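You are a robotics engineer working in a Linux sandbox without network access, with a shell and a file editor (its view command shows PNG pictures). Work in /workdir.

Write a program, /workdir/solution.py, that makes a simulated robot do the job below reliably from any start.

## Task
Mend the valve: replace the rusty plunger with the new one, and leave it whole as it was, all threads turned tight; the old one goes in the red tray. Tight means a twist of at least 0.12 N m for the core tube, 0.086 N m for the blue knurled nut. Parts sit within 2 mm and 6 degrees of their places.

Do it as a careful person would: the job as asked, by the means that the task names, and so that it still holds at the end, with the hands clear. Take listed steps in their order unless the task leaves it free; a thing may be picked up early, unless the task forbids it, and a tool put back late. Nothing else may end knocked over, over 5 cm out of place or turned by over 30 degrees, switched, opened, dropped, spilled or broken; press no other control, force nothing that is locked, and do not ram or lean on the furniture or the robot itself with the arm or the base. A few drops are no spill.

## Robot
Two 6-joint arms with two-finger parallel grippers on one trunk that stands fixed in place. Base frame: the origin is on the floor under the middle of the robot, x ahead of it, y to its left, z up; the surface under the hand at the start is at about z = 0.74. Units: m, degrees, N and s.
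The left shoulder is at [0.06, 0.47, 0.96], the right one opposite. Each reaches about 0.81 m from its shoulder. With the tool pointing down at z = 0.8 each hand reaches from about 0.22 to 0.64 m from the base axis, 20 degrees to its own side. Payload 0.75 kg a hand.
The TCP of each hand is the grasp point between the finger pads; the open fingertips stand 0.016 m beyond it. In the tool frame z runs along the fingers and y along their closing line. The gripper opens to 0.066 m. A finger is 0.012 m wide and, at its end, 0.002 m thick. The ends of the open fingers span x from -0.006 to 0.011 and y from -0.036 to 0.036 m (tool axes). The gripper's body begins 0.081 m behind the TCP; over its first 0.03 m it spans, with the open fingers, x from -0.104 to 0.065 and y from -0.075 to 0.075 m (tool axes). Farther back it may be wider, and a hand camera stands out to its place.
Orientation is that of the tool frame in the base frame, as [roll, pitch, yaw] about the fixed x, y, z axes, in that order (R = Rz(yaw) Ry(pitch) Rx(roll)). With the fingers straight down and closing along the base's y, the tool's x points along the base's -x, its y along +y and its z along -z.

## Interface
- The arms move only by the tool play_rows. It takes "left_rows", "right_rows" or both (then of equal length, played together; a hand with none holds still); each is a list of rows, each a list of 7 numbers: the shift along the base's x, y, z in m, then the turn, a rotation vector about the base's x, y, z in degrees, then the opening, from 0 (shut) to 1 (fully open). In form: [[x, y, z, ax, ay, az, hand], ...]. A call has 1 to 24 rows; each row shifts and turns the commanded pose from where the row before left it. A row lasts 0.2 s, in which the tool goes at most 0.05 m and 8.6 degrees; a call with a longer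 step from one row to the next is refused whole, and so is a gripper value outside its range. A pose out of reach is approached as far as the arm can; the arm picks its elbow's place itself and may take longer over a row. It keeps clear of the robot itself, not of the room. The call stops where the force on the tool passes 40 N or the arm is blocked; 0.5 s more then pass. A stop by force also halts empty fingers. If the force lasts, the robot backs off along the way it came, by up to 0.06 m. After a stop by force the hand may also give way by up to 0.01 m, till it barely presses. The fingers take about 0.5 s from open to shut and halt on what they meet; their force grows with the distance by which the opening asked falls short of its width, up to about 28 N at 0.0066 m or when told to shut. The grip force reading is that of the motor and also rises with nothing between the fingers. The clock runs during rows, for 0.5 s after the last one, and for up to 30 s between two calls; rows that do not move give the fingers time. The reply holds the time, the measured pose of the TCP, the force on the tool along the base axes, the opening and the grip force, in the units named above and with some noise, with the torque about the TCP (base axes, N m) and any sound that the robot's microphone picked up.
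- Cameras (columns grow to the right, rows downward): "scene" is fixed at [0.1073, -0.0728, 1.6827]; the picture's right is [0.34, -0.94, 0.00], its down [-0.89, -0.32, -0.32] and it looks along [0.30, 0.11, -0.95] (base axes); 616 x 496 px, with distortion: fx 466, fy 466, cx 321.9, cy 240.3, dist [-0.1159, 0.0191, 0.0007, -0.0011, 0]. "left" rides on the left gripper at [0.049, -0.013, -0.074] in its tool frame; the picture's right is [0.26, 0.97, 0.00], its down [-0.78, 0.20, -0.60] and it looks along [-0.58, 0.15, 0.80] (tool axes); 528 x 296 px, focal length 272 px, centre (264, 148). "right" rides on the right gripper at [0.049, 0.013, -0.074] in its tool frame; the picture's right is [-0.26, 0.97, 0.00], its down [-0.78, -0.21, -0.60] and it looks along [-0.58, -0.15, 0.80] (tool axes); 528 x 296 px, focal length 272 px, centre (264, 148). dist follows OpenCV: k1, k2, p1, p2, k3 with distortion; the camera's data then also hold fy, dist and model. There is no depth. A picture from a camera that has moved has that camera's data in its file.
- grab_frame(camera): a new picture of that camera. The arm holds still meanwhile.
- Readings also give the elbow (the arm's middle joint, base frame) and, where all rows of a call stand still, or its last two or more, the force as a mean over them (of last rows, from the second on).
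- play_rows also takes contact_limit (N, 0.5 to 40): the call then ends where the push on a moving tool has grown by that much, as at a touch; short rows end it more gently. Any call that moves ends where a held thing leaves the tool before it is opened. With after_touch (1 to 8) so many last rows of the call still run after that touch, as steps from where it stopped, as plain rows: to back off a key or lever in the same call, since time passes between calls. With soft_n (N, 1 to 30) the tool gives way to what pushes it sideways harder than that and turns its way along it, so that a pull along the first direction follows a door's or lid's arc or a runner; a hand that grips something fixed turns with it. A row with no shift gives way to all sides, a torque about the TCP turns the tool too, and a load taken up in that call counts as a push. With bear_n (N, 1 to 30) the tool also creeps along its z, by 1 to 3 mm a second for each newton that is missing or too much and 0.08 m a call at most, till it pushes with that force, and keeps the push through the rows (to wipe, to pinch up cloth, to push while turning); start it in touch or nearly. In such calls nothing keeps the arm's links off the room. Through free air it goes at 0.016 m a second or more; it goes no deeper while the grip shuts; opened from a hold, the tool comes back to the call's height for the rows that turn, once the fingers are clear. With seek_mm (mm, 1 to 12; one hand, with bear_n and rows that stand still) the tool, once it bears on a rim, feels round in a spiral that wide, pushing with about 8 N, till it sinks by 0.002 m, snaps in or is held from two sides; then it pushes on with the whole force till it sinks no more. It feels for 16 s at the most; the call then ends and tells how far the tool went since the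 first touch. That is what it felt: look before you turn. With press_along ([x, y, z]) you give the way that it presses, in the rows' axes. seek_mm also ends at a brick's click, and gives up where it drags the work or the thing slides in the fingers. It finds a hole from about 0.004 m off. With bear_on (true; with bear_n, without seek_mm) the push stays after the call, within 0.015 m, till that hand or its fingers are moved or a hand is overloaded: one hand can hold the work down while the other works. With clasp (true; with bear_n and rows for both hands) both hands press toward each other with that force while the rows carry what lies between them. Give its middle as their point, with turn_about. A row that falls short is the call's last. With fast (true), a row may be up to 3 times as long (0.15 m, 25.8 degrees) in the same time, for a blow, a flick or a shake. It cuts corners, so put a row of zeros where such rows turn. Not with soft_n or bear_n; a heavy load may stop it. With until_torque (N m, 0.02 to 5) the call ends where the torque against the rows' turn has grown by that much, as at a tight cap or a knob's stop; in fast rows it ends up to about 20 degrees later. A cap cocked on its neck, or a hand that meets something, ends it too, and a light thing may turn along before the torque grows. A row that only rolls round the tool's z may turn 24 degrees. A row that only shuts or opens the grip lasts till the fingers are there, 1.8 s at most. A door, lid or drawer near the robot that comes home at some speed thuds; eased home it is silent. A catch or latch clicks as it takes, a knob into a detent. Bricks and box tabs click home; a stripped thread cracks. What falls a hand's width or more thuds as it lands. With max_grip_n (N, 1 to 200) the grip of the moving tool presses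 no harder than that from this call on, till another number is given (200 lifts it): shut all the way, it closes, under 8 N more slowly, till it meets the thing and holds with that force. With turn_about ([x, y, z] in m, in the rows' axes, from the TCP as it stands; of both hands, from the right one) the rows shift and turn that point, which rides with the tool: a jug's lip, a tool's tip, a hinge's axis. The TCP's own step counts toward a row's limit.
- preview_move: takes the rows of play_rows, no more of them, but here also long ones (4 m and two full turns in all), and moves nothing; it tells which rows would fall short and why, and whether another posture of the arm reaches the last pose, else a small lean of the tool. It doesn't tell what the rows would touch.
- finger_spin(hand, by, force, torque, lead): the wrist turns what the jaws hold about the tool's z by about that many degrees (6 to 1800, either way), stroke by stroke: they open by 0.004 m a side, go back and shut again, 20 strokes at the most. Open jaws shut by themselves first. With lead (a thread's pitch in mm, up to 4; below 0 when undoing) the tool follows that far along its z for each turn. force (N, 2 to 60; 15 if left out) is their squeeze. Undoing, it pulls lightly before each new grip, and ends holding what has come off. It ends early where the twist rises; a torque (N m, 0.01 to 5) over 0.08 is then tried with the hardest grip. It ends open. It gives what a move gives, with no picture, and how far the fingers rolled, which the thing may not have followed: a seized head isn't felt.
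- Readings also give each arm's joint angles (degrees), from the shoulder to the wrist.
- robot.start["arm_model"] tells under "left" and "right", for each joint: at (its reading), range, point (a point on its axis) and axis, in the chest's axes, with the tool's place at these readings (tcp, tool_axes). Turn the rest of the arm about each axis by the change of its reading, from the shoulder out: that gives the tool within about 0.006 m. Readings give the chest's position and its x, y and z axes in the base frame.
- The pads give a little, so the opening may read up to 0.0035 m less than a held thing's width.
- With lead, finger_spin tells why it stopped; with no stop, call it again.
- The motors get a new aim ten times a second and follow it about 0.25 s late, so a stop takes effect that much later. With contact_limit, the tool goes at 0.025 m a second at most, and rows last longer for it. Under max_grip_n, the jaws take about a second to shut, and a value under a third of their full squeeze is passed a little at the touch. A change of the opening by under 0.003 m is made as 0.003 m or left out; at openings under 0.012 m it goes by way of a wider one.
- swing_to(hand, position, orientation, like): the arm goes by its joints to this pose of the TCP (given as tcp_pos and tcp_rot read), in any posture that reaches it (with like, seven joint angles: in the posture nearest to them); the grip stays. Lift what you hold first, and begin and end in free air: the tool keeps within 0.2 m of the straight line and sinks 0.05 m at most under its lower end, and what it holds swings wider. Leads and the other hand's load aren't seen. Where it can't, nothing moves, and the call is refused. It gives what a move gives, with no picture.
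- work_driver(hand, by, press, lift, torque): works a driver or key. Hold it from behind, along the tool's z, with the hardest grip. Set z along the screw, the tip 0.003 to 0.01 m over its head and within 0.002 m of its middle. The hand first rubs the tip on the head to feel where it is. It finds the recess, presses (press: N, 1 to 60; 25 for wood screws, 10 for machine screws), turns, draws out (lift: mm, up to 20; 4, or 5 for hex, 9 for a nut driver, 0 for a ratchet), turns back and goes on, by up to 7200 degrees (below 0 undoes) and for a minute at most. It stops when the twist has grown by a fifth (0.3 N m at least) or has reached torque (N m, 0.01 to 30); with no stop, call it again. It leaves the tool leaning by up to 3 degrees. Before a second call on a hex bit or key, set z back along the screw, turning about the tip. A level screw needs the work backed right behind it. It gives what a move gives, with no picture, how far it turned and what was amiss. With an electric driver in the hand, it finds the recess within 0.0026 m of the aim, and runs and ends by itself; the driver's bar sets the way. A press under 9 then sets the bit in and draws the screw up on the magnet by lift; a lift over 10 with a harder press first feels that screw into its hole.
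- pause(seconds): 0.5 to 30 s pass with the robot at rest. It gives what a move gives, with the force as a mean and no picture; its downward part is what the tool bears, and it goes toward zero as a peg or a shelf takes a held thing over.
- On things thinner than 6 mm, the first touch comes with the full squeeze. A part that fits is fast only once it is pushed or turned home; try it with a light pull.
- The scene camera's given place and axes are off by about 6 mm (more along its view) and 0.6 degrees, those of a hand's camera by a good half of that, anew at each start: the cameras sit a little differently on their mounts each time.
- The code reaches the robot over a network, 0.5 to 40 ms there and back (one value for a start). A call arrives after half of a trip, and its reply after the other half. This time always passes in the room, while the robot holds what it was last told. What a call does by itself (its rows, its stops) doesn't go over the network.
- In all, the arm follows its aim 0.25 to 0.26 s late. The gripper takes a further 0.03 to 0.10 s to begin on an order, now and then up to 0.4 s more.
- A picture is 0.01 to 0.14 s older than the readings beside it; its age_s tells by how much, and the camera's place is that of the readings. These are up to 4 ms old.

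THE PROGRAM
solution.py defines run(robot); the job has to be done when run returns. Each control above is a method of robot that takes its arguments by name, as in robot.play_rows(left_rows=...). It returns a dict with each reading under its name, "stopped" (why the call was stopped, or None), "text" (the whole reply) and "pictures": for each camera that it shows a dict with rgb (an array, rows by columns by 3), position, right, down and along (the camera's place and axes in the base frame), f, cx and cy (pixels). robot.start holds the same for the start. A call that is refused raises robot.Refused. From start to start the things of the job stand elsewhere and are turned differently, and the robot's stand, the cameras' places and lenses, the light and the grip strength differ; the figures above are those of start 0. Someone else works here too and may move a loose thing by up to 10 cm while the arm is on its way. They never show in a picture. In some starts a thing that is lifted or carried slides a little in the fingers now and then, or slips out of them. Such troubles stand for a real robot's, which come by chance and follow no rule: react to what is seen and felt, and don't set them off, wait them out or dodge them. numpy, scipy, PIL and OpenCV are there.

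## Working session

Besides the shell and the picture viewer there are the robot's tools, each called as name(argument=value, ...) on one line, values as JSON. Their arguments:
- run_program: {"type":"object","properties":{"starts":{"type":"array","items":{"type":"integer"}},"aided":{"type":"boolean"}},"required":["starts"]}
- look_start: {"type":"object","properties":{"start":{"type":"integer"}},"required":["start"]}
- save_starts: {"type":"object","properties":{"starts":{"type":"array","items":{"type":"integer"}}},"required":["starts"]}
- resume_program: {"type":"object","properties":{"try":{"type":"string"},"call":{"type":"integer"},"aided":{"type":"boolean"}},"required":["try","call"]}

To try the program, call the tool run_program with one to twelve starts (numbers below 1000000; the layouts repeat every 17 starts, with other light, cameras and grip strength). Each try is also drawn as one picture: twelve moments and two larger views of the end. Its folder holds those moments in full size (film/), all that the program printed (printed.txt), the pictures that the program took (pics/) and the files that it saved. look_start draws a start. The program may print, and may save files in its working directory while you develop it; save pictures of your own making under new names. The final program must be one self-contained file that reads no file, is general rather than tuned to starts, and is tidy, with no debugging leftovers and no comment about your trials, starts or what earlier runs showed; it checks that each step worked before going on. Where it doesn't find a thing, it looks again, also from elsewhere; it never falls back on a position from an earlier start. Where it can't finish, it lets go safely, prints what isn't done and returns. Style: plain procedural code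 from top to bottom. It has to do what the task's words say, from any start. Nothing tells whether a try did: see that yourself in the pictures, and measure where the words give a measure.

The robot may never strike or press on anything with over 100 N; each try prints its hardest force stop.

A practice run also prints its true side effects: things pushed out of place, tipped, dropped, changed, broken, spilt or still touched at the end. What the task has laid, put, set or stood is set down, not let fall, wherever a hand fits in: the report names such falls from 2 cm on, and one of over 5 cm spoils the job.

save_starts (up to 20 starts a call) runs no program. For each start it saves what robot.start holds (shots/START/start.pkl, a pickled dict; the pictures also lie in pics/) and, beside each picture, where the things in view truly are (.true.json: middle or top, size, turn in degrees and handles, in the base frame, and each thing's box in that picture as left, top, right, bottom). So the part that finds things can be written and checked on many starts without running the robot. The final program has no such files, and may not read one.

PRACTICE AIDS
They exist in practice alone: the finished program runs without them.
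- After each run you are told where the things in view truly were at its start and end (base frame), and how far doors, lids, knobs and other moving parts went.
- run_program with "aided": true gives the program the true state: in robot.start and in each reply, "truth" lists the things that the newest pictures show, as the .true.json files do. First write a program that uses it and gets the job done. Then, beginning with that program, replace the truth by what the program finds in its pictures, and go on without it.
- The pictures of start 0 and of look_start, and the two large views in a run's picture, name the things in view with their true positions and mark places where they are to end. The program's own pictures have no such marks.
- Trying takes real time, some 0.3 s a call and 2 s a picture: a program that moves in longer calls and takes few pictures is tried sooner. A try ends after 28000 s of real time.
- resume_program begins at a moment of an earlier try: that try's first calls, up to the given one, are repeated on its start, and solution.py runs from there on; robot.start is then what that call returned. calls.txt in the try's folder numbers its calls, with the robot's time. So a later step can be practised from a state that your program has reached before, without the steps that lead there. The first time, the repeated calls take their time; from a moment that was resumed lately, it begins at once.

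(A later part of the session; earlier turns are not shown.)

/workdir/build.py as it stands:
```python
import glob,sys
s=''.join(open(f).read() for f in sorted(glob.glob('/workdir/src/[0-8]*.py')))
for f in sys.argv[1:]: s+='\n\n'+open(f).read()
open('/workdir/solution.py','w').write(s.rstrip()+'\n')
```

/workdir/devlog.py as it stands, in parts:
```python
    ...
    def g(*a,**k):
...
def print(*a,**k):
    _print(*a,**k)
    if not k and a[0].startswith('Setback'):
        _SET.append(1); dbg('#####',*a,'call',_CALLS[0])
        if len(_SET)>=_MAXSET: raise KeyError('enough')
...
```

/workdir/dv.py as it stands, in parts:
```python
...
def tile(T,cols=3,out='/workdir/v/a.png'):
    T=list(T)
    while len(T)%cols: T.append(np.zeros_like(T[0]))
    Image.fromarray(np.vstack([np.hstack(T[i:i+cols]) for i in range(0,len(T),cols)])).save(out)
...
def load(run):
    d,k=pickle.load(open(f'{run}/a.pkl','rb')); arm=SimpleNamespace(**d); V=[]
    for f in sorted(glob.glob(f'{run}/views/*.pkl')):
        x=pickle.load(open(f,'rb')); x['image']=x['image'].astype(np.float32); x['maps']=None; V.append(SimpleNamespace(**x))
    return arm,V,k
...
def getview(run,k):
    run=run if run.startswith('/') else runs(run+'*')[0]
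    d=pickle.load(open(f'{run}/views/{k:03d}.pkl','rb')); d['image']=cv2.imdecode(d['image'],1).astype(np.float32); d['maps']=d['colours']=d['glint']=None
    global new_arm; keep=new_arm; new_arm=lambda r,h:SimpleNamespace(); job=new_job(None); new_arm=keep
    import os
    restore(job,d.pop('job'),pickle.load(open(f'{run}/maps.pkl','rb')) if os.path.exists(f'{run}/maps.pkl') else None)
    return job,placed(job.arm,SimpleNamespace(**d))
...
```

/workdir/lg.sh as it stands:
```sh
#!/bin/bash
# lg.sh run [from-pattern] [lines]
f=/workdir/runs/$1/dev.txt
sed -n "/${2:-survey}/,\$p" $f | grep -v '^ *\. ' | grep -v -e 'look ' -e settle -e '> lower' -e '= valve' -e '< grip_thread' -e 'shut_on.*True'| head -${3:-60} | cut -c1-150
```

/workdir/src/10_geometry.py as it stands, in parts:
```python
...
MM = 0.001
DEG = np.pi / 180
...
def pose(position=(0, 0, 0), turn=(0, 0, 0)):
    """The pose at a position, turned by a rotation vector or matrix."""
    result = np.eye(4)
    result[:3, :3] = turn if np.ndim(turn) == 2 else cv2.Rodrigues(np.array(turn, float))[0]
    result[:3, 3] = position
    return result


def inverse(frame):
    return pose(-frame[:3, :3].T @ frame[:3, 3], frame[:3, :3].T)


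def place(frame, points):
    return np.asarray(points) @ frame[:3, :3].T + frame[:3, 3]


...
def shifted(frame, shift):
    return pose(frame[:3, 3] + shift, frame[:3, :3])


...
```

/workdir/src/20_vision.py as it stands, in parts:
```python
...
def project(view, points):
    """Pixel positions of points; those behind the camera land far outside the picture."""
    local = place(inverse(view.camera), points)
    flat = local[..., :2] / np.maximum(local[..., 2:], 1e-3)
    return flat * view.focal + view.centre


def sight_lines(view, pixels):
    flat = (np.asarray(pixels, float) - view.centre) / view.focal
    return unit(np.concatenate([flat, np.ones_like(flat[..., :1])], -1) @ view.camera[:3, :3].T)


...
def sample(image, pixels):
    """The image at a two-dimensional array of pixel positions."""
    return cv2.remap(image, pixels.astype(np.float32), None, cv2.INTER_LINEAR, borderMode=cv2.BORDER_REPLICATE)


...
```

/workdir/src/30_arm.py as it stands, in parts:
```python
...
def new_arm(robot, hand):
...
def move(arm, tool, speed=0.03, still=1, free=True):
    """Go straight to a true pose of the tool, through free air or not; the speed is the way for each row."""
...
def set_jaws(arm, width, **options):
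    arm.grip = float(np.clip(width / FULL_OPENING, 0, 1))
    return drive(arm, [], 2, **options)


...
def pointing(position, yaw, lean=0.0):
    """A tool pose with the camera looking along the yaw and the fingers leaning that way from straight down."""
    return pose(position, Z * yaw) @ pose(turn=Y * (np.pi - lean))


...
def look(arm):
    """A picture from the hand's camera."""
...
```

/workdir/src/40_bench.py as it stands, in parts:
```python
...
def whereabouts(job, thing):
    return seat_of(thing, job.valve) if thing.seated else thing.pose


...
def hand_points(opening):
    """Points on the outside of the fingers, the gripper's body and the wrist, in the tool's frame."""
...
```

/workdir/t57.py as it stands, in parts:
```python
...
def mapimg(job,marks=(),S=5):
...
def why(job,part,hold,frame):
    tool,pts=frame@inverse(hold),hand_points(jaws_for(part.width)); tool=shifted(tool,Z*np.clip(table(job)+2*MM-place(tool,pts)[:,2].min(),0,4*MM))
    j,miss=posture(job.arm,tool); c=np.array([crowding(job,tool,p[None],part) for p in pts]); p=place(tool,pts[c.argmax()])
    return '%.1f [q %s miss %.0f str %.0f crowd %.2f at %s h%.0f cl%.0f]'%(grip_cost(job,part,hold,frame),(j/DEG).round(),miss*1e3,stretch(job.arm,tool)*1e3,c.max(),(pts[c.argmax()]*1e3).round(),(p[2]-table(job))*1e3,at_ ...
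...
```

```bash
cd /workdir && ./lg.sh 046_start59 'induced drop of spring' 400 | grep -e best_hold -e '> shift' -e '> grasp' -e '< grasp' -e '> put_down' -e '####' -e '= leads' -e '> fetch' -e is_clear -e '< lower' -e '= hold' | head -90 | sed 's/^ *//' | cut -c1-110 | tail -62
```

```text
< lower 0.005237
= leads spring -> fit 0.68 m0.36 n119 <[455.8 323.5 745. ] z[-97 -23   0] y10>
> shift spring call 573
= best_hold spring -> (6.222, <[-3.3  0.  19.4] z[ 71   0 -71] y0>)
= best_hold spring -> (0.3127, <[-6.1  0.   9. ] z[94  0 34] y180>)
> grasp spring <[-6.1  0.   9. ] z[94  0 34] y180> call 573
< lower 0.0003569
< grasp <[-6.5  0.7  9.5] z[94  0 34] y180>
= hold spring True <[-8.1 -0.1 13.6] z[94  0 35] y180> chg [-1.5 -0.1  4.1 -0.  -1.   0. ]
= is_clear  -> True
> put_down <[350.5  39.2 745.6] z[-97 -26   0] y-165> call 595
< lower 0.001481
= leads spring -> fit 0.70 m0.37 n119 <[350.3  38.3 745.5] z[-97 -26   0] y17> | fit 0.15 m-0.00 n19 <[ 390.7 
> shift spring call 638
= best_hold spring -> (5.818, <[10.5  0.  19.4] z[-71   0 -71] y180>)
= best_hold spring -> (0.5, <[-6.7  0.  14.3] z[ 98   0 -17] y0>)
> grasp spring <[-6.7  0.  14.3] z[ 98   0 -17] y0> call 638
< lower -0.0001736
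< grasp <[-6.8  0.3 14.2] z[ 98   0 -18] y0>
= hold spring True <[-7.8 -0.2 14.6] z[ 98   0 -18] y0> chg [-1.  -0.2  0.3 -0.  -0.1  0. ]
= is_clear  -> True
> put_down <[440.  320.1 745.6] z[97 26  0] y15> call 661
< lower 0.005368
= leads spring -> fit 0.71 m0.38 n119 <[442.5 319.4 745.4] z[97 26  0] y-170>
> shift spring call 701
= best_hold spring -> (5.355, <[-3.3  0.  19.4] z[ 71   0 -71] y0>)
= best_hold spring -> (0.3737, <[13.3  0.  16. ] z[-94   0 -34] y180>)
> grasp spring <[13.3  0.  16. ] z[-94   0 -34] y180> call 701
< lower 9.881e-05
< grasp <[13.2  0.1 16.9] z[-94   0 -33] y180>
= hold spring True <[11.5  0.1 20.2] z[-94   0 -34] y-180> chg [-1.7  0.1  3.3  0.  -0.6 -0. ]
= is_clear  -> True
> put_down <[440.  320.1 745.6] z[97 26  0] y15> call 723
< lower 0.003124
= leads spring -> fit 0.67 m0.36 n119 <[455.8 324.5 745.1] z[-97 -25   0] y15>
> shift spring call 763
= best_hold spring -> (6.139, <[-3.3  0.  19.4] z[ 71   0 -71] y0>)
= best_hold spring -> (0.3463, <[-6.1  0.   9. ] z[94  0 34] y180>)
> grasp spring <[-6.1  0.   9. ] z[94  0 34] y180> call 763
< lower 5.8e-05
< grasp <[-5.6 -0.5  9.7] z[94  0 34] y180>
= hold spring True <[-4.5 -0.3  7.3] z[94  0 34] y-180> chg [ 1.1 -0.3 -2.3  0.  -0.4 -0. ]
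= is_clear  -> True
> put_down <[350.5  39.2 745.6] z[-97 -26   0] y-165> call 785
< lower 0.008796
= leads spring -> fit 0.74 m0.40 n119 <[335.6  34.3 745.5] z[97 26  0] y9> | fit 0.17 m0.01 n21 <[ 396.7 -269.
##### Setback: the spring can't be taken the right way call 824
> fetch spring 0 call 825
> shift spring call 825
= best_hold spring -> (7.96, <[11.8  0.  18.3] z[-82   0 -57] y180>)
= best_hold spring -> (0.4976, <[13.9  0.  10.7] z[-98   0  17] y0>)
> grasp spring <[13.9  0.  10.7] z[-98   0  17] y0> call 825
< lower 0.0003592
< grasp <[13.7 -0.4 11.1] z[-98   0  18] y0>
= hold spring True <[14.1 -0.3  9.5] z[-98   0  18] y-0> chg [ 0.4 -0.3 -1.5  0.   0.   0. ]
= is_clear  -> True
> put_down <[440.  320.1 745.6] z[97 26  0] y15> call 846
< lower 0.007868
= leads spring -> fit 0.71 m0.37 n119 <[442.8 319.4 745.3] z[96 27  0] y-172>
> shift spring call 880
= best_hold spring -> (5.308, <[-3.3  0.  19.4] z[ 71   0 -71] y0>)
= best_hold spring -> (0.4864, <[13.9  0.  14.3] z[-98   0 -17] y180>)
```

```bash
cd /workdir && n=$(grep -n '##### Setback: the spring met' runs/046_start59/dev.txt | head -1 | cut -d: -f1); sed -n "$((n-62)),$((n+30))p" runs/046_start59/dev.txt | sed 's/^ *//' | cut -c1-130
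```

```text
.  1571.4 [454.8 360.  862.9] tilt [0.1 0.2] q6 -92 F [5.7, -1.7, -1.5] Tz 0.07 op 0.066 0.0  
.  1572.6 [454.3 359.4 834.6] tilt [ 0.2 -0.1] q6 -93 F [0.9, -0.8, 2.2] Tz 0.03 op 0.066 0.2  
look 112 call 1004
.  1573.5 [452.6 359.5 857.6] tilt [-0.1 -0.1] q6 -93 F [0.0, -0.7, -2.9] Tz 0.04 op 0.066 0.0  
.  1577.8 [414.9 330.8 861. ] tilt [ 0.3 -0. ] q6 3 F [5.4, -1.0, -1.5] Tz -0.08 op 0.066 0.0  
.  1579.0 [410.2 327.8 829.6] tilt [ 0.2 -0.3] q6 4 F [2.1, -0.7, 1.9] Tz -0.1 op 0.066 0.1  
look 113 call 1008
.  1580.1 [410.4 327.  859.3] tilt [ 0.2 -0.2] q6 4 F [0.6, -0.3, -3.0] Tz -0.02 op 0.066 0.1  
.  1584.2 [443. 281. 861.] tilt [0.2 0.1] q6 98 F [-4.8, 3.3, 0.4] Tz -0.08 op 0.066 0.0  
.  1585.4 [443.5 281.  831.9] tilt [-0.  -0.1] q6 98 F [0.5, -0.1, 1.4] Tz 0.04 op 0.066 0.1  
look 114 call 1012
= leads spring -> fit 0.71 m0.36 n119 <[441.7 319.3 745.5] z[97 25  0] y-156>
= convincing fit 0.71 m0.36 n119 <[441.7 319.3 745.5] z[97 25  0] y-156> -> True
< examine True
> shift spring call 1012
= best_hold spring -> (4.635, <[-3.3  0.  19.4] z[ 71   0 -71] y0>)
> take spring <[-3.3  0.  19.4] z[ 71   0 -71] y0> call 1012
> grasp spring <[-3.3  0.  19.4] z[ 71   0 -71] y0> call 1012
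.  1602.2 [443.7 283.5 856.2] tilt [-0.3  0. ] q6 98 F [-1.2, 0.2, -3.6] Tz 0.06 op 0.066 0.1  
.  1606.3 [406.6 326.  863.6] tilt [ 0.5 -0.1] q6 5 F [3.0, -0.7, -1.5] Tz 0.1 op 0.066 0.1  
.  1607.3 [408.3 333.2 841.5] tilt [ 0.3 -0.2] q6 3 F [-0.2, -1.1, 1.0] Tz 0.08 op 0.066 0.0  
look 115 call 1016
= convincing fit 0.69 m0.34 n36 <[441.7 318.8 745.5] z[96 28  0] y-161> -> True
.  1608.3 [408.8 333.4 860.3] tilt [ 0. -0.] q6 3 F [-0.5, -0.2, -2.5] Tz 0.07 op 0.066 0.1  
.  1616.3 [458.8 325.1 858.6] tilt [-38.9 -11.2] q6 -150 F [-7.6, 2.2, -0.4] Tz 0.05 op 0.066 0.1  
.  1617.3 [457.8 324.7 858.2] tilt [-39.1 -11.4] q6 -151 F [7.0, -0.8, -1.1] Tz 0.0 op 0.066 0.2  
.  1620.5 [456.3 324.8 856.9] tilt [-39.3 -11.3] q6 -151 F [0.3, -0.1, -1.1] Tz -0.02 op 0.0231 0.1  
.  1622.0 [458.7 322.5 776.5] tilt [-38.8 -11. ] q6 -153 F [-7.6, 2.3, 2.1] Tz 0.07 op 0.0231 0.2  
look 116 call 1023
= convincing fit 0.74 m0.56 n65 <[441.9 319.6 745.5] z[97 26  0] y-138> -> True
> lower <[457.4 323.8 758.3] z[-68 -18 -71] y15> call 1023
.  1623.2 [458.4 323.7 771.1] tilt [-39.  -10.7] q6 -154 F [-8.2, 2.4, 2.4] Tz 0.1 op 0.0231 0.0  
.  1624.4 [457.6 324.2 766. ] tilt [-39.2 -10.4] q6 -155 F [-7.2, 1.6, 2.1] Tz 0.05 op 0.0231 0.0  
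.  1625.5 [458.  324.  761.4] tilt [-39.1 -10.5] q6 -155 F [-0.3, 0.5, 1.2] Tz 0.02 op 0.0231 0.0  
.  1626.6 [457.1 323.7 761.2] tilt [-39.3 -10.6] q6 -155 F [-5.0, 1.2, 0.5] Tz 0.02 op 0.0231 0.1  
.  1627.8 [457.5 323.5 758.5] tilt [-39.3 -10.7] q6 -155 F [-3.0, 0.2, 1.2] Tz 0.04 op 0.0231 0.0  
< lower 0.0002568
= settle <[457.4 323.8 758.3] z[-68 -18 -71] y15> -> True
.  1629.3 [457.6 323.7 758.1] tilt [-39.3 -10.6] q6 -155 F [-4.3, 0.9, 1.0] Tz -0.01 op 0.0121 8.1  
.  1630.2 [457.7 323.6 758.1] tilt [-39.3 -10.6] q6 -155 F [-4.3, 1.4, 1.8] Tz -0.04 op 0.0121 8.6  
= shut_on spring 0.0121 -> True
< grasp <[-2.5 -0.3 20.5] z[ 70   0 -71] y0>
.  1631.5 [455.6 324.1 764.3] tilt [-39.6 -10.5] q6 -155 F [7.9, -1.9, -3.1] Tz -0.03 op 0.0121 8.7  
> park  call 1031
.  1634.7 [456.3 324.  865.2] tilt [-39.8 -10.5] q6 -151 F [0.6, 0.2, -3.5] Tz -0.04 op 0.0121 8.4  
.  1644.8 [274.8 238.1 867.2] tilt [  0.6 -40.2] q6 51 F [4.1, -0.4, -1.9] Tz -0.12 op 0.0121 9.0  
.  1645.7 [272.5 238.9 864.6] tilt [  0.4 -40.6] q6 50 F [1.4, -0.7, 2.2] Tz 0.05 op 0.0121 8.4  
look 117 call 1036
= hold spring True <[-2.9 -0.2 20.9] z[ 70   0 -72] y0> chg [-0.4 -0.2  0.4 -0.   0.6 -0. ]
= is_clear  -> True
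> put_down <[272.8 227.2 739.6] z[  0   0 100] y-90> call 1036
.  1646.8 [273.9 238.1 861.5] tilt [  0.1 -39.9] q6 51 F [-3.7, 2.0, 0.7] Tz -0.03 op 0.0121 8.6  
.  1649.5 [280.9 234.  793.3] tilt [  1.  -40.9] q6 22 F [-2.9, 1.4, 17.6] Tz 0.03 op 0.0119 8.0  
> lower <[272.5 239.6 749.6] z[  0 -70 -72] y-90> call 1038
.  1650.7 [288.6 229.4 792.5] tilt [  0.6 -40.6] q6 25 F [-1.5, 0.0, 23.6] Tz -0.16 op 0.0121 8.5  
< lower 0.0432
! put_down the spring met something on its way down
! park the spring met something on its way down
! shift the spring met something on its way down
! fetch the spring met something on its way down
! refit the spring met something on its way down
! rebuild the spring met something on its way down
##### Setback: the spring met something on its way down call 1039
> free_hand  call 1039
.  1651.6 [288.8 229.4 792.4] tilt [  0.6 -40.6] q6 25 F [-1.2, -1.3, 22.0] Tz -0.18 op 0.0121 9.1  
.  1654.1 [292.7 230.6 862.1] tilt [  1.1 -40.3] q6 51 F [-0.8, 0.6, -3.2] Tz 0.05 op 0.0121 8.5  
> park  call 1041
.  1656.8 [275.3 238.3 862.3] tilt [  0.2 -40.1] q6 51 F [4.2, -1.9, -2.7] Tz 0.02 op 0.0121 8.3  
.  1657.8 [274.6 239.5 864.5] tilt [  0.6 -39.9] q6 52 F [3.6, -0.3, -2.2] Tz -0.06 op 0.0121 8.6  
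look 118 call 1044
= hold spring True <[-2.9 -0.2 21.1] z[ 69   0 -72] y0> chg [-0.   0.   0.2 -0.   0.2 -0. ]
= is_clear  -> True
> put_down <[272.8 227.2 739.6] z[  0   0 100] y-90> call 1044
.  1658.9 [272.1 239.7 863.2] tilt [  0.2 -39.7] q6 52 F [1.4, 0.0, 0.6] Tz 0.0 op 0.0121 8.5  
.  1661.6 [279.4 234.2 792.9] tilt [  0.7 -40.7] q6 22 F [-2.8, 0.0, 16.9] Tz 0.04 op 0.0119 8.6  
> lower <[272.5 239.7 749.8] z[  0 -69 -72] y-90> call 1046
.  1662.7 [288.3 230.3 792.2] tilt [  0.7 -40.4] q6 25 F [-2.6, -0.4, 24.4] Tz -0.14 op 0.0121 8.4  
< lower 0.04261
! put_down the spring met something on its way down
! park the spring met something on its way down
! free_hand the spring met something on its way down
##### Setback: the spring met something on its way down call 1047
> free_hand  call 1047
.  1663.6 [288.5 230.2 792.2] tilt [  0.8 -40.4] q6 25 F [-2.6, -0.5, 22.9] Tz -0.13 op 0.0121 8.6  
.  1666.2 [293.9 229.2 862.5] tilt [  1.4 -40.3] q6 50 F [-0.3, 0.0, -4.5] Tz 0.04 op 0.0121 8.4  
> park  call 1049
.  1668.9 [277.1 237.8 863.7] tilt [  0.2 -40. ] q6 51 F [3.7, -2.8, -3.2] Tz 0.01 op 0.0121 9.0  
.  1669.8 [273.5 240.  864.6] tilt [  0.5 -39.8] q6 52 F [4.2, -1.6, -2.1] Tz -0.07 op 0.0121 8.4  
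look 119 call 1052
= hold spring True <[-1.9 -0.4 19.4] z[ 69   0 -72] y0> chg [ 1.  -0.2 -1.6 -0.   0.1 -0. ]
= is_clear  -> True
> put_down <[272.8 227.2 739.6] z[  0   0 100] y-90> call 1052
.  1670.9 [272.4 239.5 861. ] tilt [  0.1 -39.7] q6 51 F [-2.0, 0.6, 0.7] Tz 0.03 op 0.0121 7.9  
```

```bash
cd /workdir && cat > t59.py <<'E'
from t57 import *
job,v=getview('046_start59',117); part=job.spring
for t in job.things: print(t.name, None if whereabouts(job,t) is None else (whereabouts(job,t)[:3,3]*1e3,whereabouts(job,t)[:3,2]))
print({n:t['centre'] for n,t in v.truth.items()})
frame=pose([.2728,.2272,.7396],-Z*np.pi/2); print(why(job,part,job.hold,frame))
tool=frame@inverse(job.hold); P=place(tool,hand_points(.02)); 
Image.fromarray(mapimg(job,[(P[P[:,2]<.81],(255,0,0))])).save('v/a.png'); print(tool)
E
python t59.py; ls runs/046_start59/film
```

```text
nut (array([379.68, 291.6 , 739.87]), array([-0., -0.,  1.]))
coil (array([483.17, 241.04, 739.47]), array([-0.,  0.,  1.]))
core tube (array([303.75, 292.38, 738.72]), array([-0.  , -0.01,  1.  ]))
spring None
rusty plunger (array([470.4 , -32.77, 743.61]), array([0., 0., 1.]))
new plunger (array([377.76, 157.16, 781.57]), array([0., 0., 1.]))
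red tray (array([469.63, -30.77, 736.99]), array([-0., -0.,  1.]))
plunger holder (array([348.28, -33.98, 739.25]), array([0., 0., 1.]))
00_0s.png
01_50s.png
02_106s.png
03_172s.png
04_269s.png
05_426s.png
06_583s.png
07_798s.png
08_994s.png
09_1227s.png
10_1442s.png
11_1775s.pngTraceback (most recent call last):
  File "/workdir/t59.py", line 4, in <module>
    print({n:t['centre'] for n,t in v.truth.items()})
             ~^^^^^^^^^^
KeyError: 'centre'
```

View /workdir/runs/046_start59/film.png

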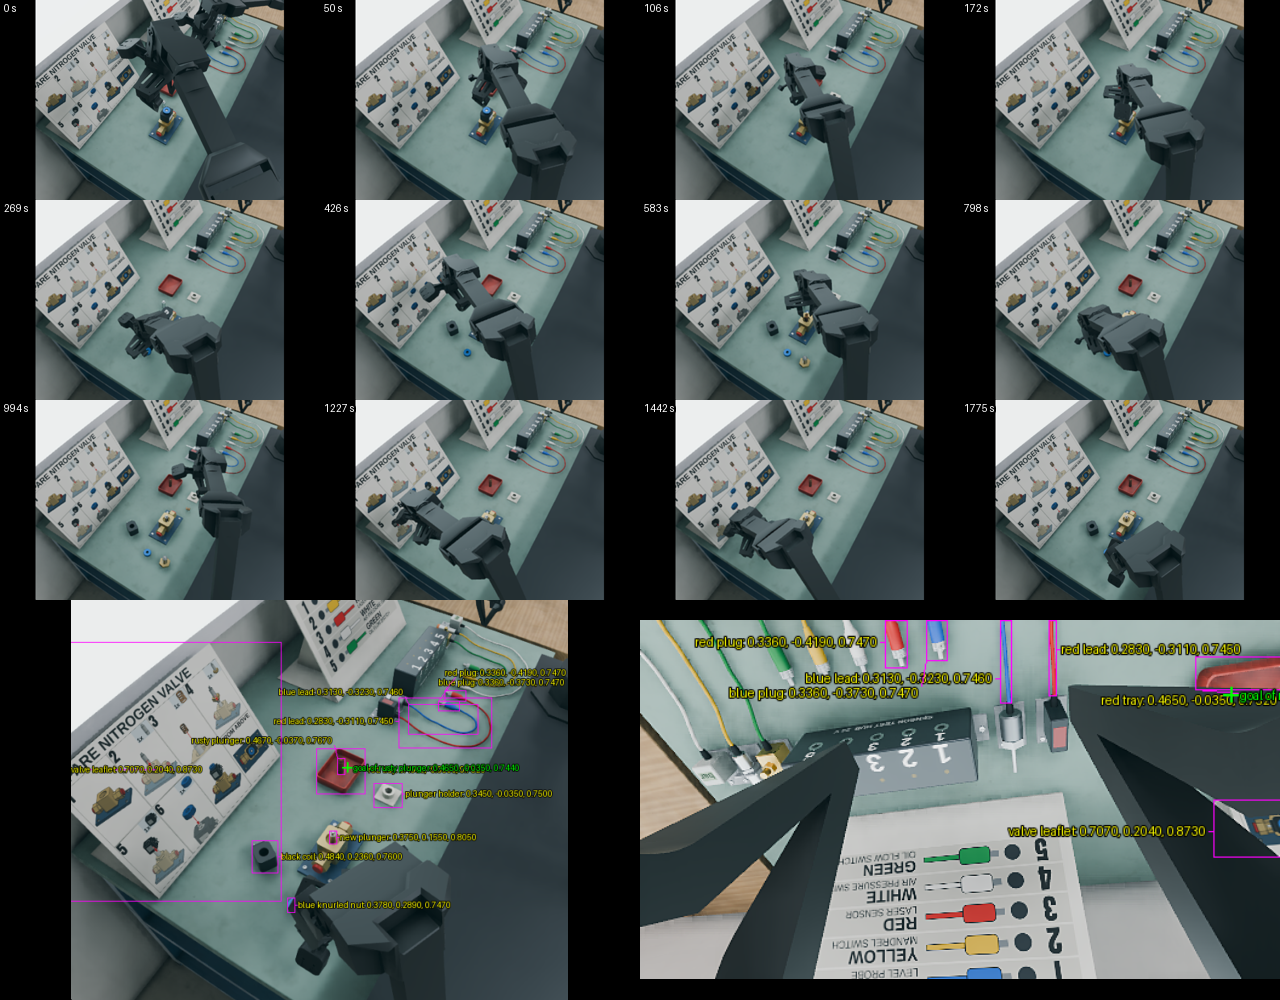

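```bash
cd /workdir && python - <<'E'
from PIL import Image
import glob
fs=['runs/046_start54/film/'+f for f in sorted(__import__('os').listdir('runs/046_start54/film'))]
print(Image.open(fs[0]).size)
ims=[Image.open(f) for f in fs]
W,H=ims[0].size
out=Image.new('RGB',(1500,1000))
box={1:(.3,.05),3:(.3,.2),4:(.22,.25),6:(.3,.12),9:(.5,.3),11:(.3,0)}
for i,(k,(x,y)) in enumerate(box.items()):
    out.paste(ims[k].crop((int(x*W),int(y*H),int(x*W+.36*W),int(y*H+.36*W))).resize((500,500),Image.LANCZOS).point(lambda p:min(255,int(255*(p/255)**.6))),(i%3*500,i//3*500))
out.save('v/a.png')
E
```

```text
(640, 400)
```

View /workdir/v/a.png

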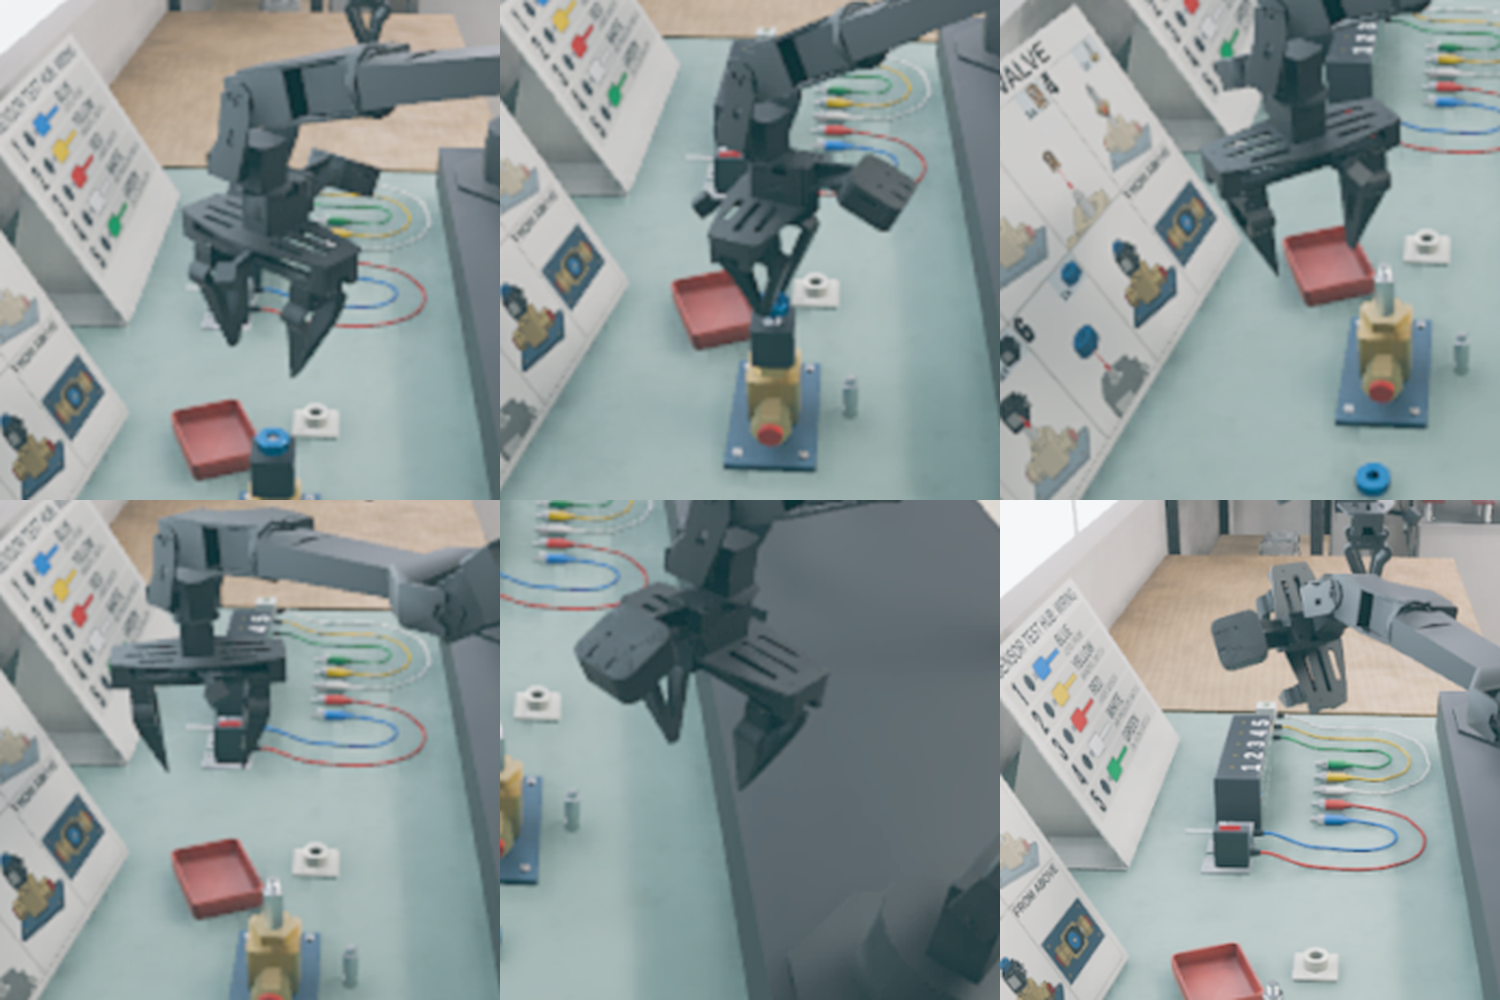

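```bash
cd /workdir && cat > x9.py <<'E'
def run(robot):
    import pickle
    L,R=new_arm(robot,'left'),new_arm(robot,'right'); out=[]
    move(R,pointing([0.33,-0.2,1.05],0))
    move(L,pointing([0.38,0.22,1.0],0))
    move(R,pointing([0.38,-0.03,1.08],90*DEG,53*DEG))
    for grip in (0.066,0.02):
        set_jaws(L,grip)
        for yaw in (0,-90,180,90) if grip>.03 else (90,0):
            move(L,pointing([0.38,0.22,1.0],yaw*DEG),still=3)
            v=look(R); out.append((v.image.astype(np.uint8),v.camera,v.focal,v.centre,L.tool,L.opening))
    move(L,pointing([0.38,0.17,1.12],-90*DEG,90*DEG),still=3)
    v=look(R); out.append((v.image.astype(np.uint8),v.camera,v.focal,v.centre,L.tool,L.opening))
    pickle.dump(out,open('g.pkl','wb'))
E
python build.py x9.py
```

```text
(no output)
```

run_program(starts=[0], aided=true)

```text
start 0: the program ran to its end; ended at 54 s after 23 calls; force stops 0; side effects: none; picture: runs/047_start0/film.png
truly, at the start (base frame, m): new plunger middle [0.305, -0.085, 0.763], turned 8.0 degrees; black coil middle [0.425, 0.101, 0.834], turned -90.0 degrees; core tube middle [0.425, 0.105, 0.83], turned -90.0 degrees; blue knurled nut middle [0.425, 0.105, 0.86], turned -90.0 degrees; reject tray top [0.524, 0.091, 0.744], turned 9.0 degrees; plunger holder middle [0.395, -0.085, 0.75], turned -90.0 degrees; red tray middle [0.524, 0.091, 0.752], turned 9.0 degrees; red lead middle [0.333, -0.361, 0.745]; blue lead middle [0.363, -0.373, 0.746]; blue plug middle [0.386, -0.423, 0.747], turned -90.0 degrees; valve leaflet middle [0.727, 0.028, 0.873], turned -96.0 degrees
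truly, at the end (base frame, m): new plunger middle [0.305, -0.085, 0.763], turned 8.0 degrees; black coil middle [0.425, 0.101, 0.834], turned -90.0 degrees; core tube middle [0.425, 0.105, 0.83], turned -90.0 degrees; blue knurled nut middle [0.425, 0.105, 0.86], turned -90.0 degrees; reject tray top [0.524, 0.091, 0.744], turned 9.0 degrees; plunger holder middle [0.395, -0.085, 0.75], turned -90.0 degrees; red tray middle [0.524, 0.091, 0.752], turned 9.0 degrees; valve leaflet middle [0.727, 0.028, 0.873], turned -96.0 degrees
```

```bash
cd /workdir && cat > t60.py <<'E'
from dv import *
G=pickle.load(open('runs/047_start0/g.pkl','rb')); T=[]
for im,cam,f,c,tool,op in G:
    T.append(cv2.resize((255*(im/255)**.6).astype(np.uint8),None,fx=1.4,fy=1.4,interpolation=cv2.INTER_CUBIC))
tile(T,2)
E
python t60.py
```

```text
(no output)
```

View /workdir/v/a.png

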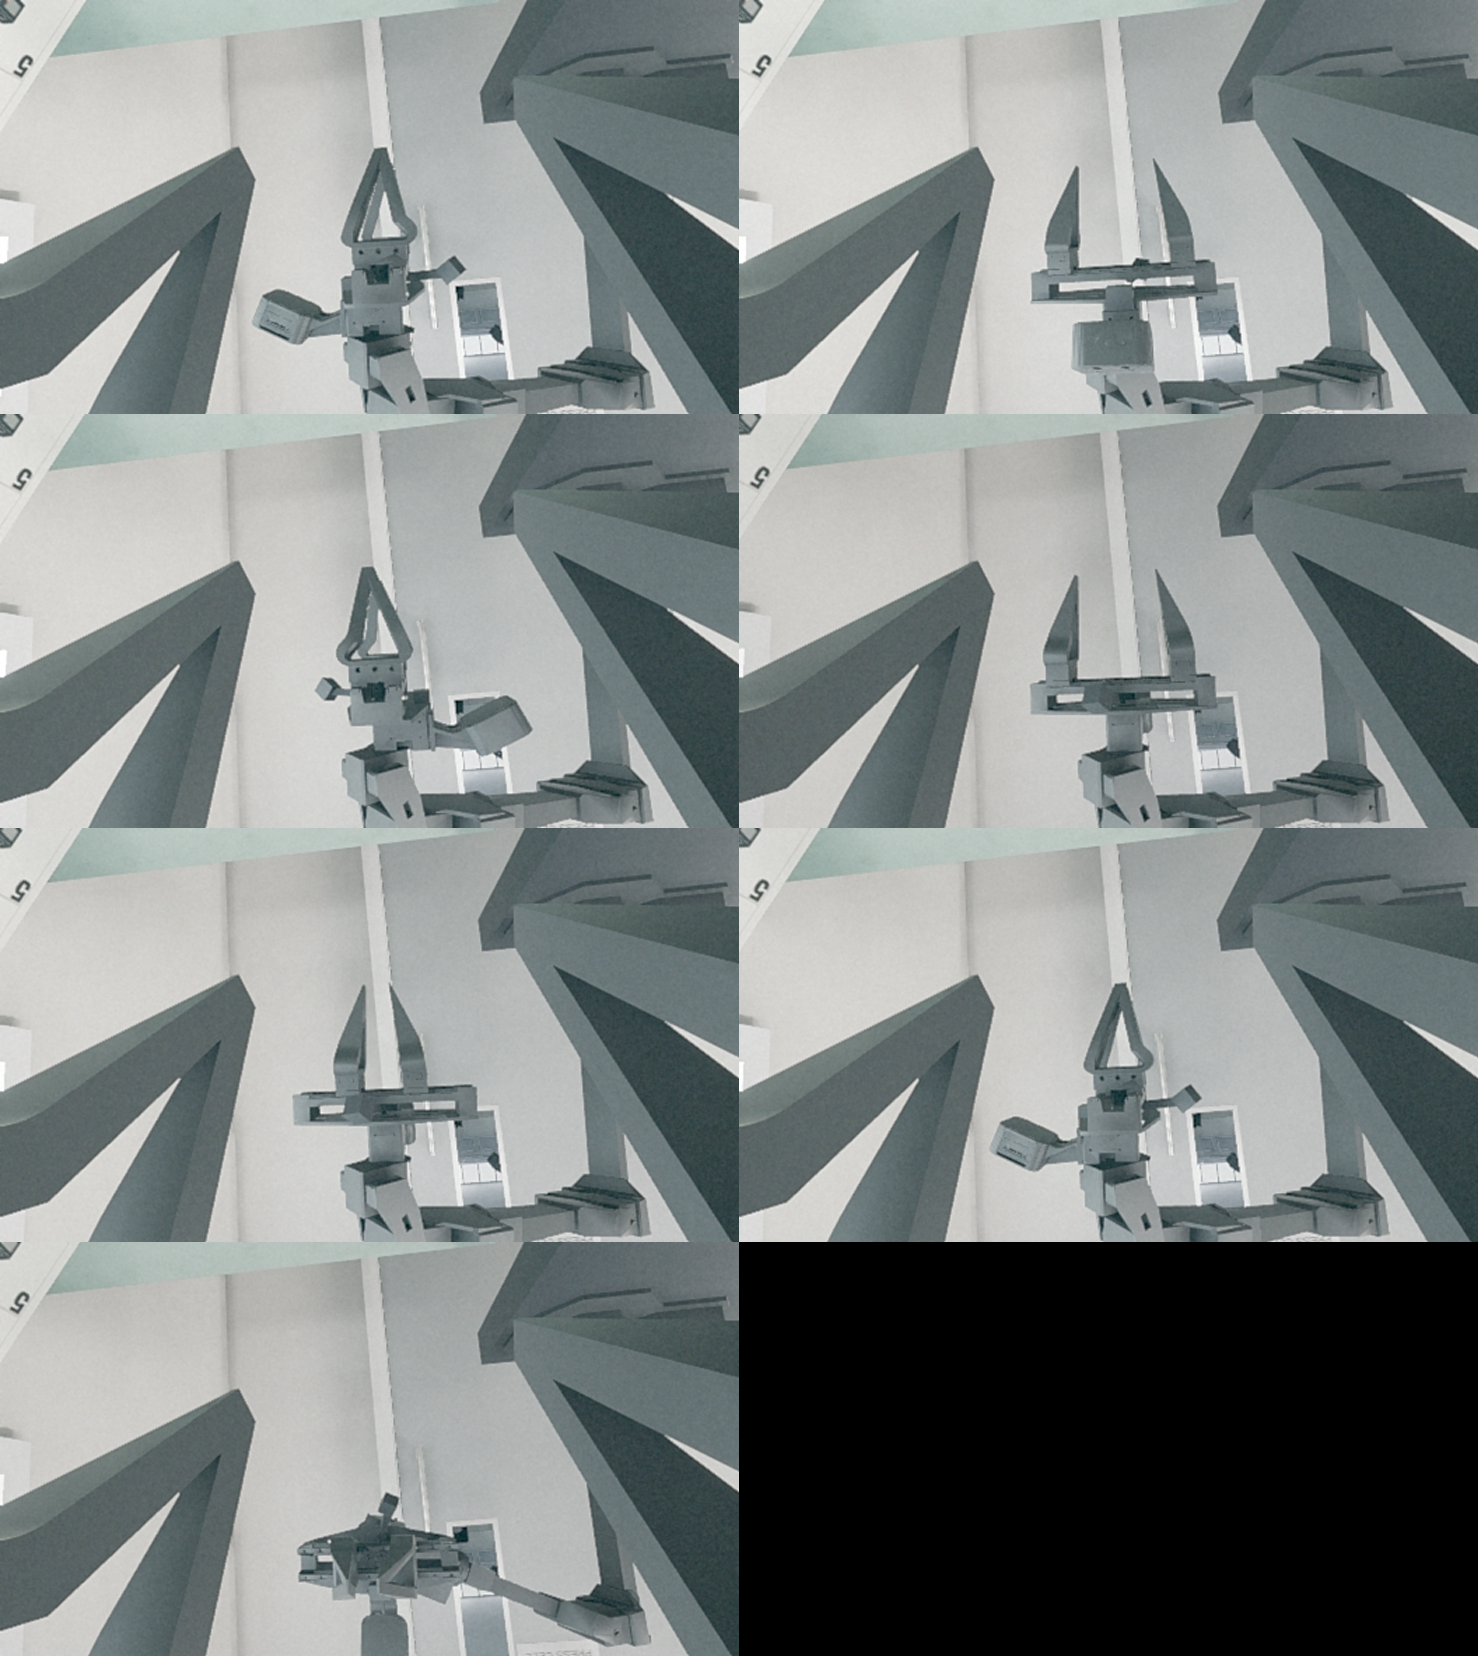

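```bash
cd /workdir && cat > t60.py <<'E'
from dv import *
G=pickle.load(open('runs/047_start0/g.pkl','rb')); T=[]
tips={0:(380,148),1:(1116-739,162),2:(367,568-414),3:(1116-739,572-414)}
for k in range(4):
    im,cam,f,c,tool,op=G[k]; v=SimpleNamespace(camera=cam,focal=f,centre=c,image=im)
    tip=place(tool,np.array([3.6,(33 if k==0 else -33 if k==2 else 0)*(1 if tool[1,1]*(1 if k==0 else -1)<0 else -1),16])*MM)
    line=sight_lines(v,(np.array(tips[k])+.5)/1.4-.5); e=cam[:3,3]; tool=shifted(tool,e+line*np.linalg.norm(tip-e)-tip)
    a,z=np.meshgrid(np.arange(-125,125,.4),np.arange(-220,30,.4))
    P=np.stack([a,0*a,z] if k%2==0 else [0*a,a,z],-1)*MM
    o=sample((255*(im/255)**.6).astype(np.uint8),project(v,place(tool,P)))
    for g in range(-120,121,20): x=int((g+125)/.4); cv2.line(o,(x,0),(x,700),(255,0,0) if g==0 else (0,120,255),1); cv2.putText(o,str(g),(x-12,615),0,.35,(200,0,0))
    for g in range(-200,21,20): y=int((g+220)/.4); cv2.line(o,(0,y),(700,y),(255,0,0) if g==0 else (0,120,255),1); cv2.putText(o,str(g),(2,y-2),0,.35,(200,0,0))
    T.append(o); print(place(inverse(tool),e)*1e3)
tile(T,2)
E
python t60.py
```

```text
[  31.73 -348.    -40.01]
[-348.82  -36.69  -34.38]
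[-37.25 349.16 -37.11]
[344.73  31.32 -33.07]
```

View /workdir/v/a.png

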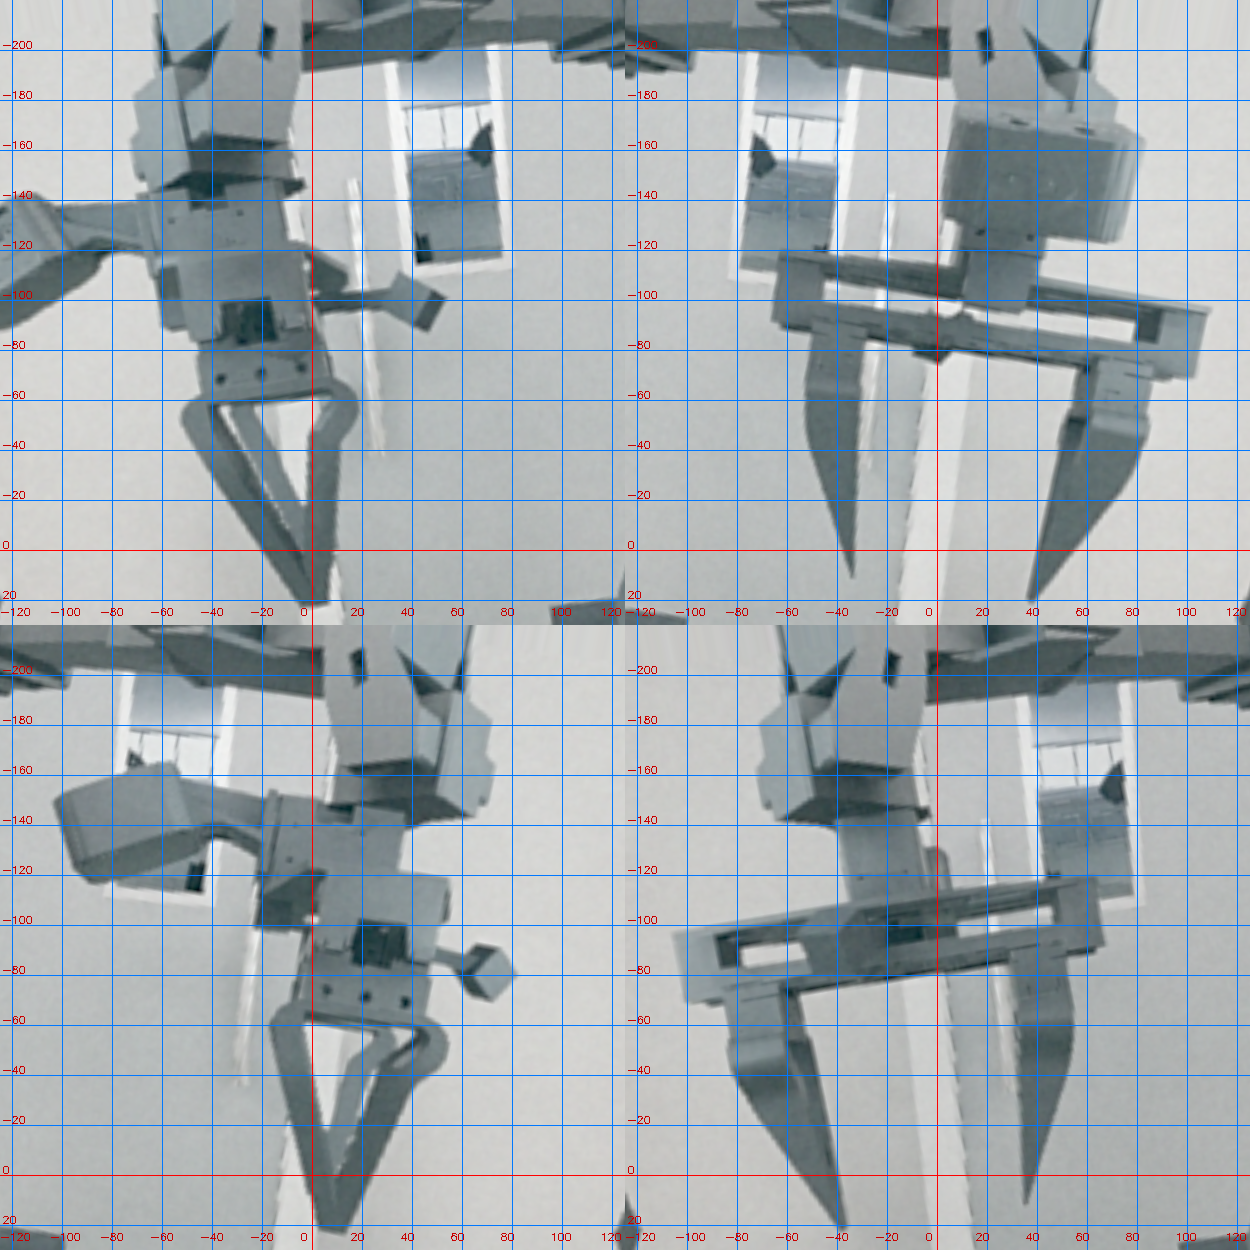

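```bash
cd /workdir && n=$(grep -n '##### Setback: the fingers met.*core tube' runs/046_start61/dev.txt | head -1 | cut -d: -f1); sed -n "$((n-38)),$((n-4))p" runs/046_start61/dev.txt | sed 's/^ *//' | cut -c1-130;  n=$(grep -n '##### Setback: the fingers met.*spring' runs/046_start61/dev.txt | head -1 | cut -d: -f1); sed -n "$((n-22)),$((n-5))p" runs/046_start61/dev.txt | sed 's/^ *//' | cut -c1-130
```

```text
.  1043.4 [425.1 148.7 857.7] tilt [-1.2  0.7] q6 -5 F [-0.5, -0.3, -3.6] Tz 0.05 op 0.0241 0.0  
> in_valve spring call 678
.  1044.3 [425.6 148.4 870.6] tilt [-1.2  0.6] q6 -5 F [0.3, -1.3, -3.2] Tz 0.07 op 0.0241 0.0  
.  1045.4 [425.7 148.6 872.6] tilt [-1.2  0.6] q6 -5 F [-1.2, 0.8, -2.3] Tz 0.03 op 0.066 0.0  
.  1046.6 [395.1 164.8 894.8] tilt [0.3 0. ] q6 -0 F [5.2, -4.4, -0.7] Tz -0.06 op 0.066 0.2  
.  1047.7 [392.7 163.5 894.9] tilt [-0.1  0.1] q6 0 F [-0.9, 1.3, -1.4] Tz -0.07 op 0.066 0.0  
look 92 call 683
= valve 0.59 n437 [ 0.  -0.1 -0.   0.1 -0.1 -0.1]
= match fit 0.64 m0.00 n40 <[423.4 149.9 819.8] z[  0   0 100] y30>
< in_valve True
> refit core tube call 683
> fetch core tube 2.793 call 683
> shift core tube call 683
= best_hold core tube -> (12.84, <[31.1  0.  31.7] z[-82   0 -57] y180>)
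= best_hold core tube -> (10.91, <[-30.3   0.   10.2] z[100   0   7] y180>)
> take core tube <[-30.3   0.   10.2] z[100   0   7] y180> call 683
> grasp core tube <[-30.3   0.   10.2] z[100   0   7] y180> call 683
.  1060.7 [403.7 245.1 873.9] tilt [10.1  0.1] q6 40 F [4.4, -3.6, -1.6] Tz 0.01 op 0.066 0.2  
.  1061.8 [401.8 247.3 871.3] tilt [10.   0.4] q6 41 F [-0.8, -0.1, 0.9] Tz -0.08 op 0.066 0.1  
look 93 call 686
= convincing fit 0.51 m0.43 n125 <[467.  247.4 761.5] z[-97  -5 -24] y3> -> True
.  1063.1 [436.1 246.7 871.4] tilt [10.   0.3] q6 40 F [-4.6, 2.4, 0.3] Tz 0.02 op 0.066 0.0  
.  1064.2 [435.5 245.1 871.2] tilt [10.   0.7] q6 40 F [-3.3, 3.5, 0.6] Tz -0.04 op 0.066 0.1  
.  1067.6 [435.9 244.3 871.9] tilt [10.2  0.8] q6 41 F [-3.1, 2.0, 0.4] Tz 0.03 op 0.0301 0.1  
.  1069.1 [436.4 244.7 806. ] tilt [10.2  0.6] q6 43 F [0.2, -1.2, 1.7] Tz -0.02 op 0.0301 0.1  
look 94 call 691
= convincing fit 0.52 m0.29 n155 <[467.3 247.4 761.5] z[-97  -6 -25] y3> -> True
> lower <[435.7 245.5 766.1] z[ 18   1 -98] y-177> call 691
.  1070.4 [435.1 246.3 799. ] tilt [10.2  0.8] q6 43 F [-1.7, 2.3, 0.8] Tz -0.06 op 0.0301 0.0  
.  1071.5 [437.7 244.9 797.4] tilt [10.9  0.4] q6 43 F [-1.1, 0.2, 8.1] Tz -0.04 op 0.0301 0.0  
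.  1072.6 [439.4 243.7 797.7] tilt [11.3  0.2] q6 44 F [-2.9, 0.5, 16.5] Tz 0.0 op 0.0301 0.1  
< lower 0.03158
! grasp the fingers met something on their way down to the core tube
! take the fingers met something on their way down to the core tube
! shift the fingers met something on their way down to the core tube
.  823.7 [393.3 242.  863.1] tilt [0.  0.1] q6 147 F [4.7, -3.1, -1.9] Tz -0.06 op 0.066 0.0  
.  824.8 [392.5 240.5 861.7] tilt [ 0.2 -0. ] q6 147 F [0.3, 0.5, 0.9] Tz -0.06 op 0.066 0.0  
look 72 call 534
= convincing fit 0.59 m0.32 n37 <[390.9 246.8 746. ] z[ 37 -93   0] y-68> -> True
.  826.0 [394.6 238.7 862. ] tilt [ 0.3 -0.2] q6 145 F [-2.3, 2.3, -0.4] Tz -0.1 op 0.066 0.1  
.  827.1 [392.6 240.1 860.8] tilt [-0.1  0.1] q6 145 F [1.3, -0.8, 2.2] Tz -0.03 op 0.066 0.0  
.  828.2 [392.4 240.4 860.6] tilt [-0.2  0.1] q6 145 F [0.1, -0.7, 1.3] Tz -0.09 op 0.0241 0.0  
.  829.8 [394.9 241.6 777. ] tilt [ 0.3 -0.1] q6 146 F [-0.3, -1.8, 1.8] Tz -0.03 op 0.0241 0.0  
look 73 call 539
= convincing fit 0.57 m0.26 n66 <[389.9 246.8 745.7] z[ 41 -91   0] y-64> -> True
> lower <[392.7 240.5 758.2] z[   0    0 -100] y-66> call 539
.  831.0 [392.9 241.1 771.1] tilt [-0.3 -0.2] q6 146 F [1.7, -0.1, 2.5] Tz -0.09 op 0.0241 0.1  
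.  832.1 [392.7 240.6 769. ] tilt [-0.3 -0.2] q6 147 F [-3.6, 1.9, 7.8] Tz -0.16 op 0.0238 0.0  
.  833.2 [391.8 237.1 767.8] tilt [-0.2 -0.6] q6 147 F [-6.1, 1.9, 17.4] Tz -0.09 op 0.0234 0.0  
.  834.3 [392.2 236.1 767.2] tilt [ 0.2 -0.3] q6 148 F [-8.0, 0.2, 23.1] Tz -0.04 op 0.0231 0.0  
< lower 0.009015
! grasp the fingers met something on their way down to the spring
! take the fingers met something on their way down to the spring
```

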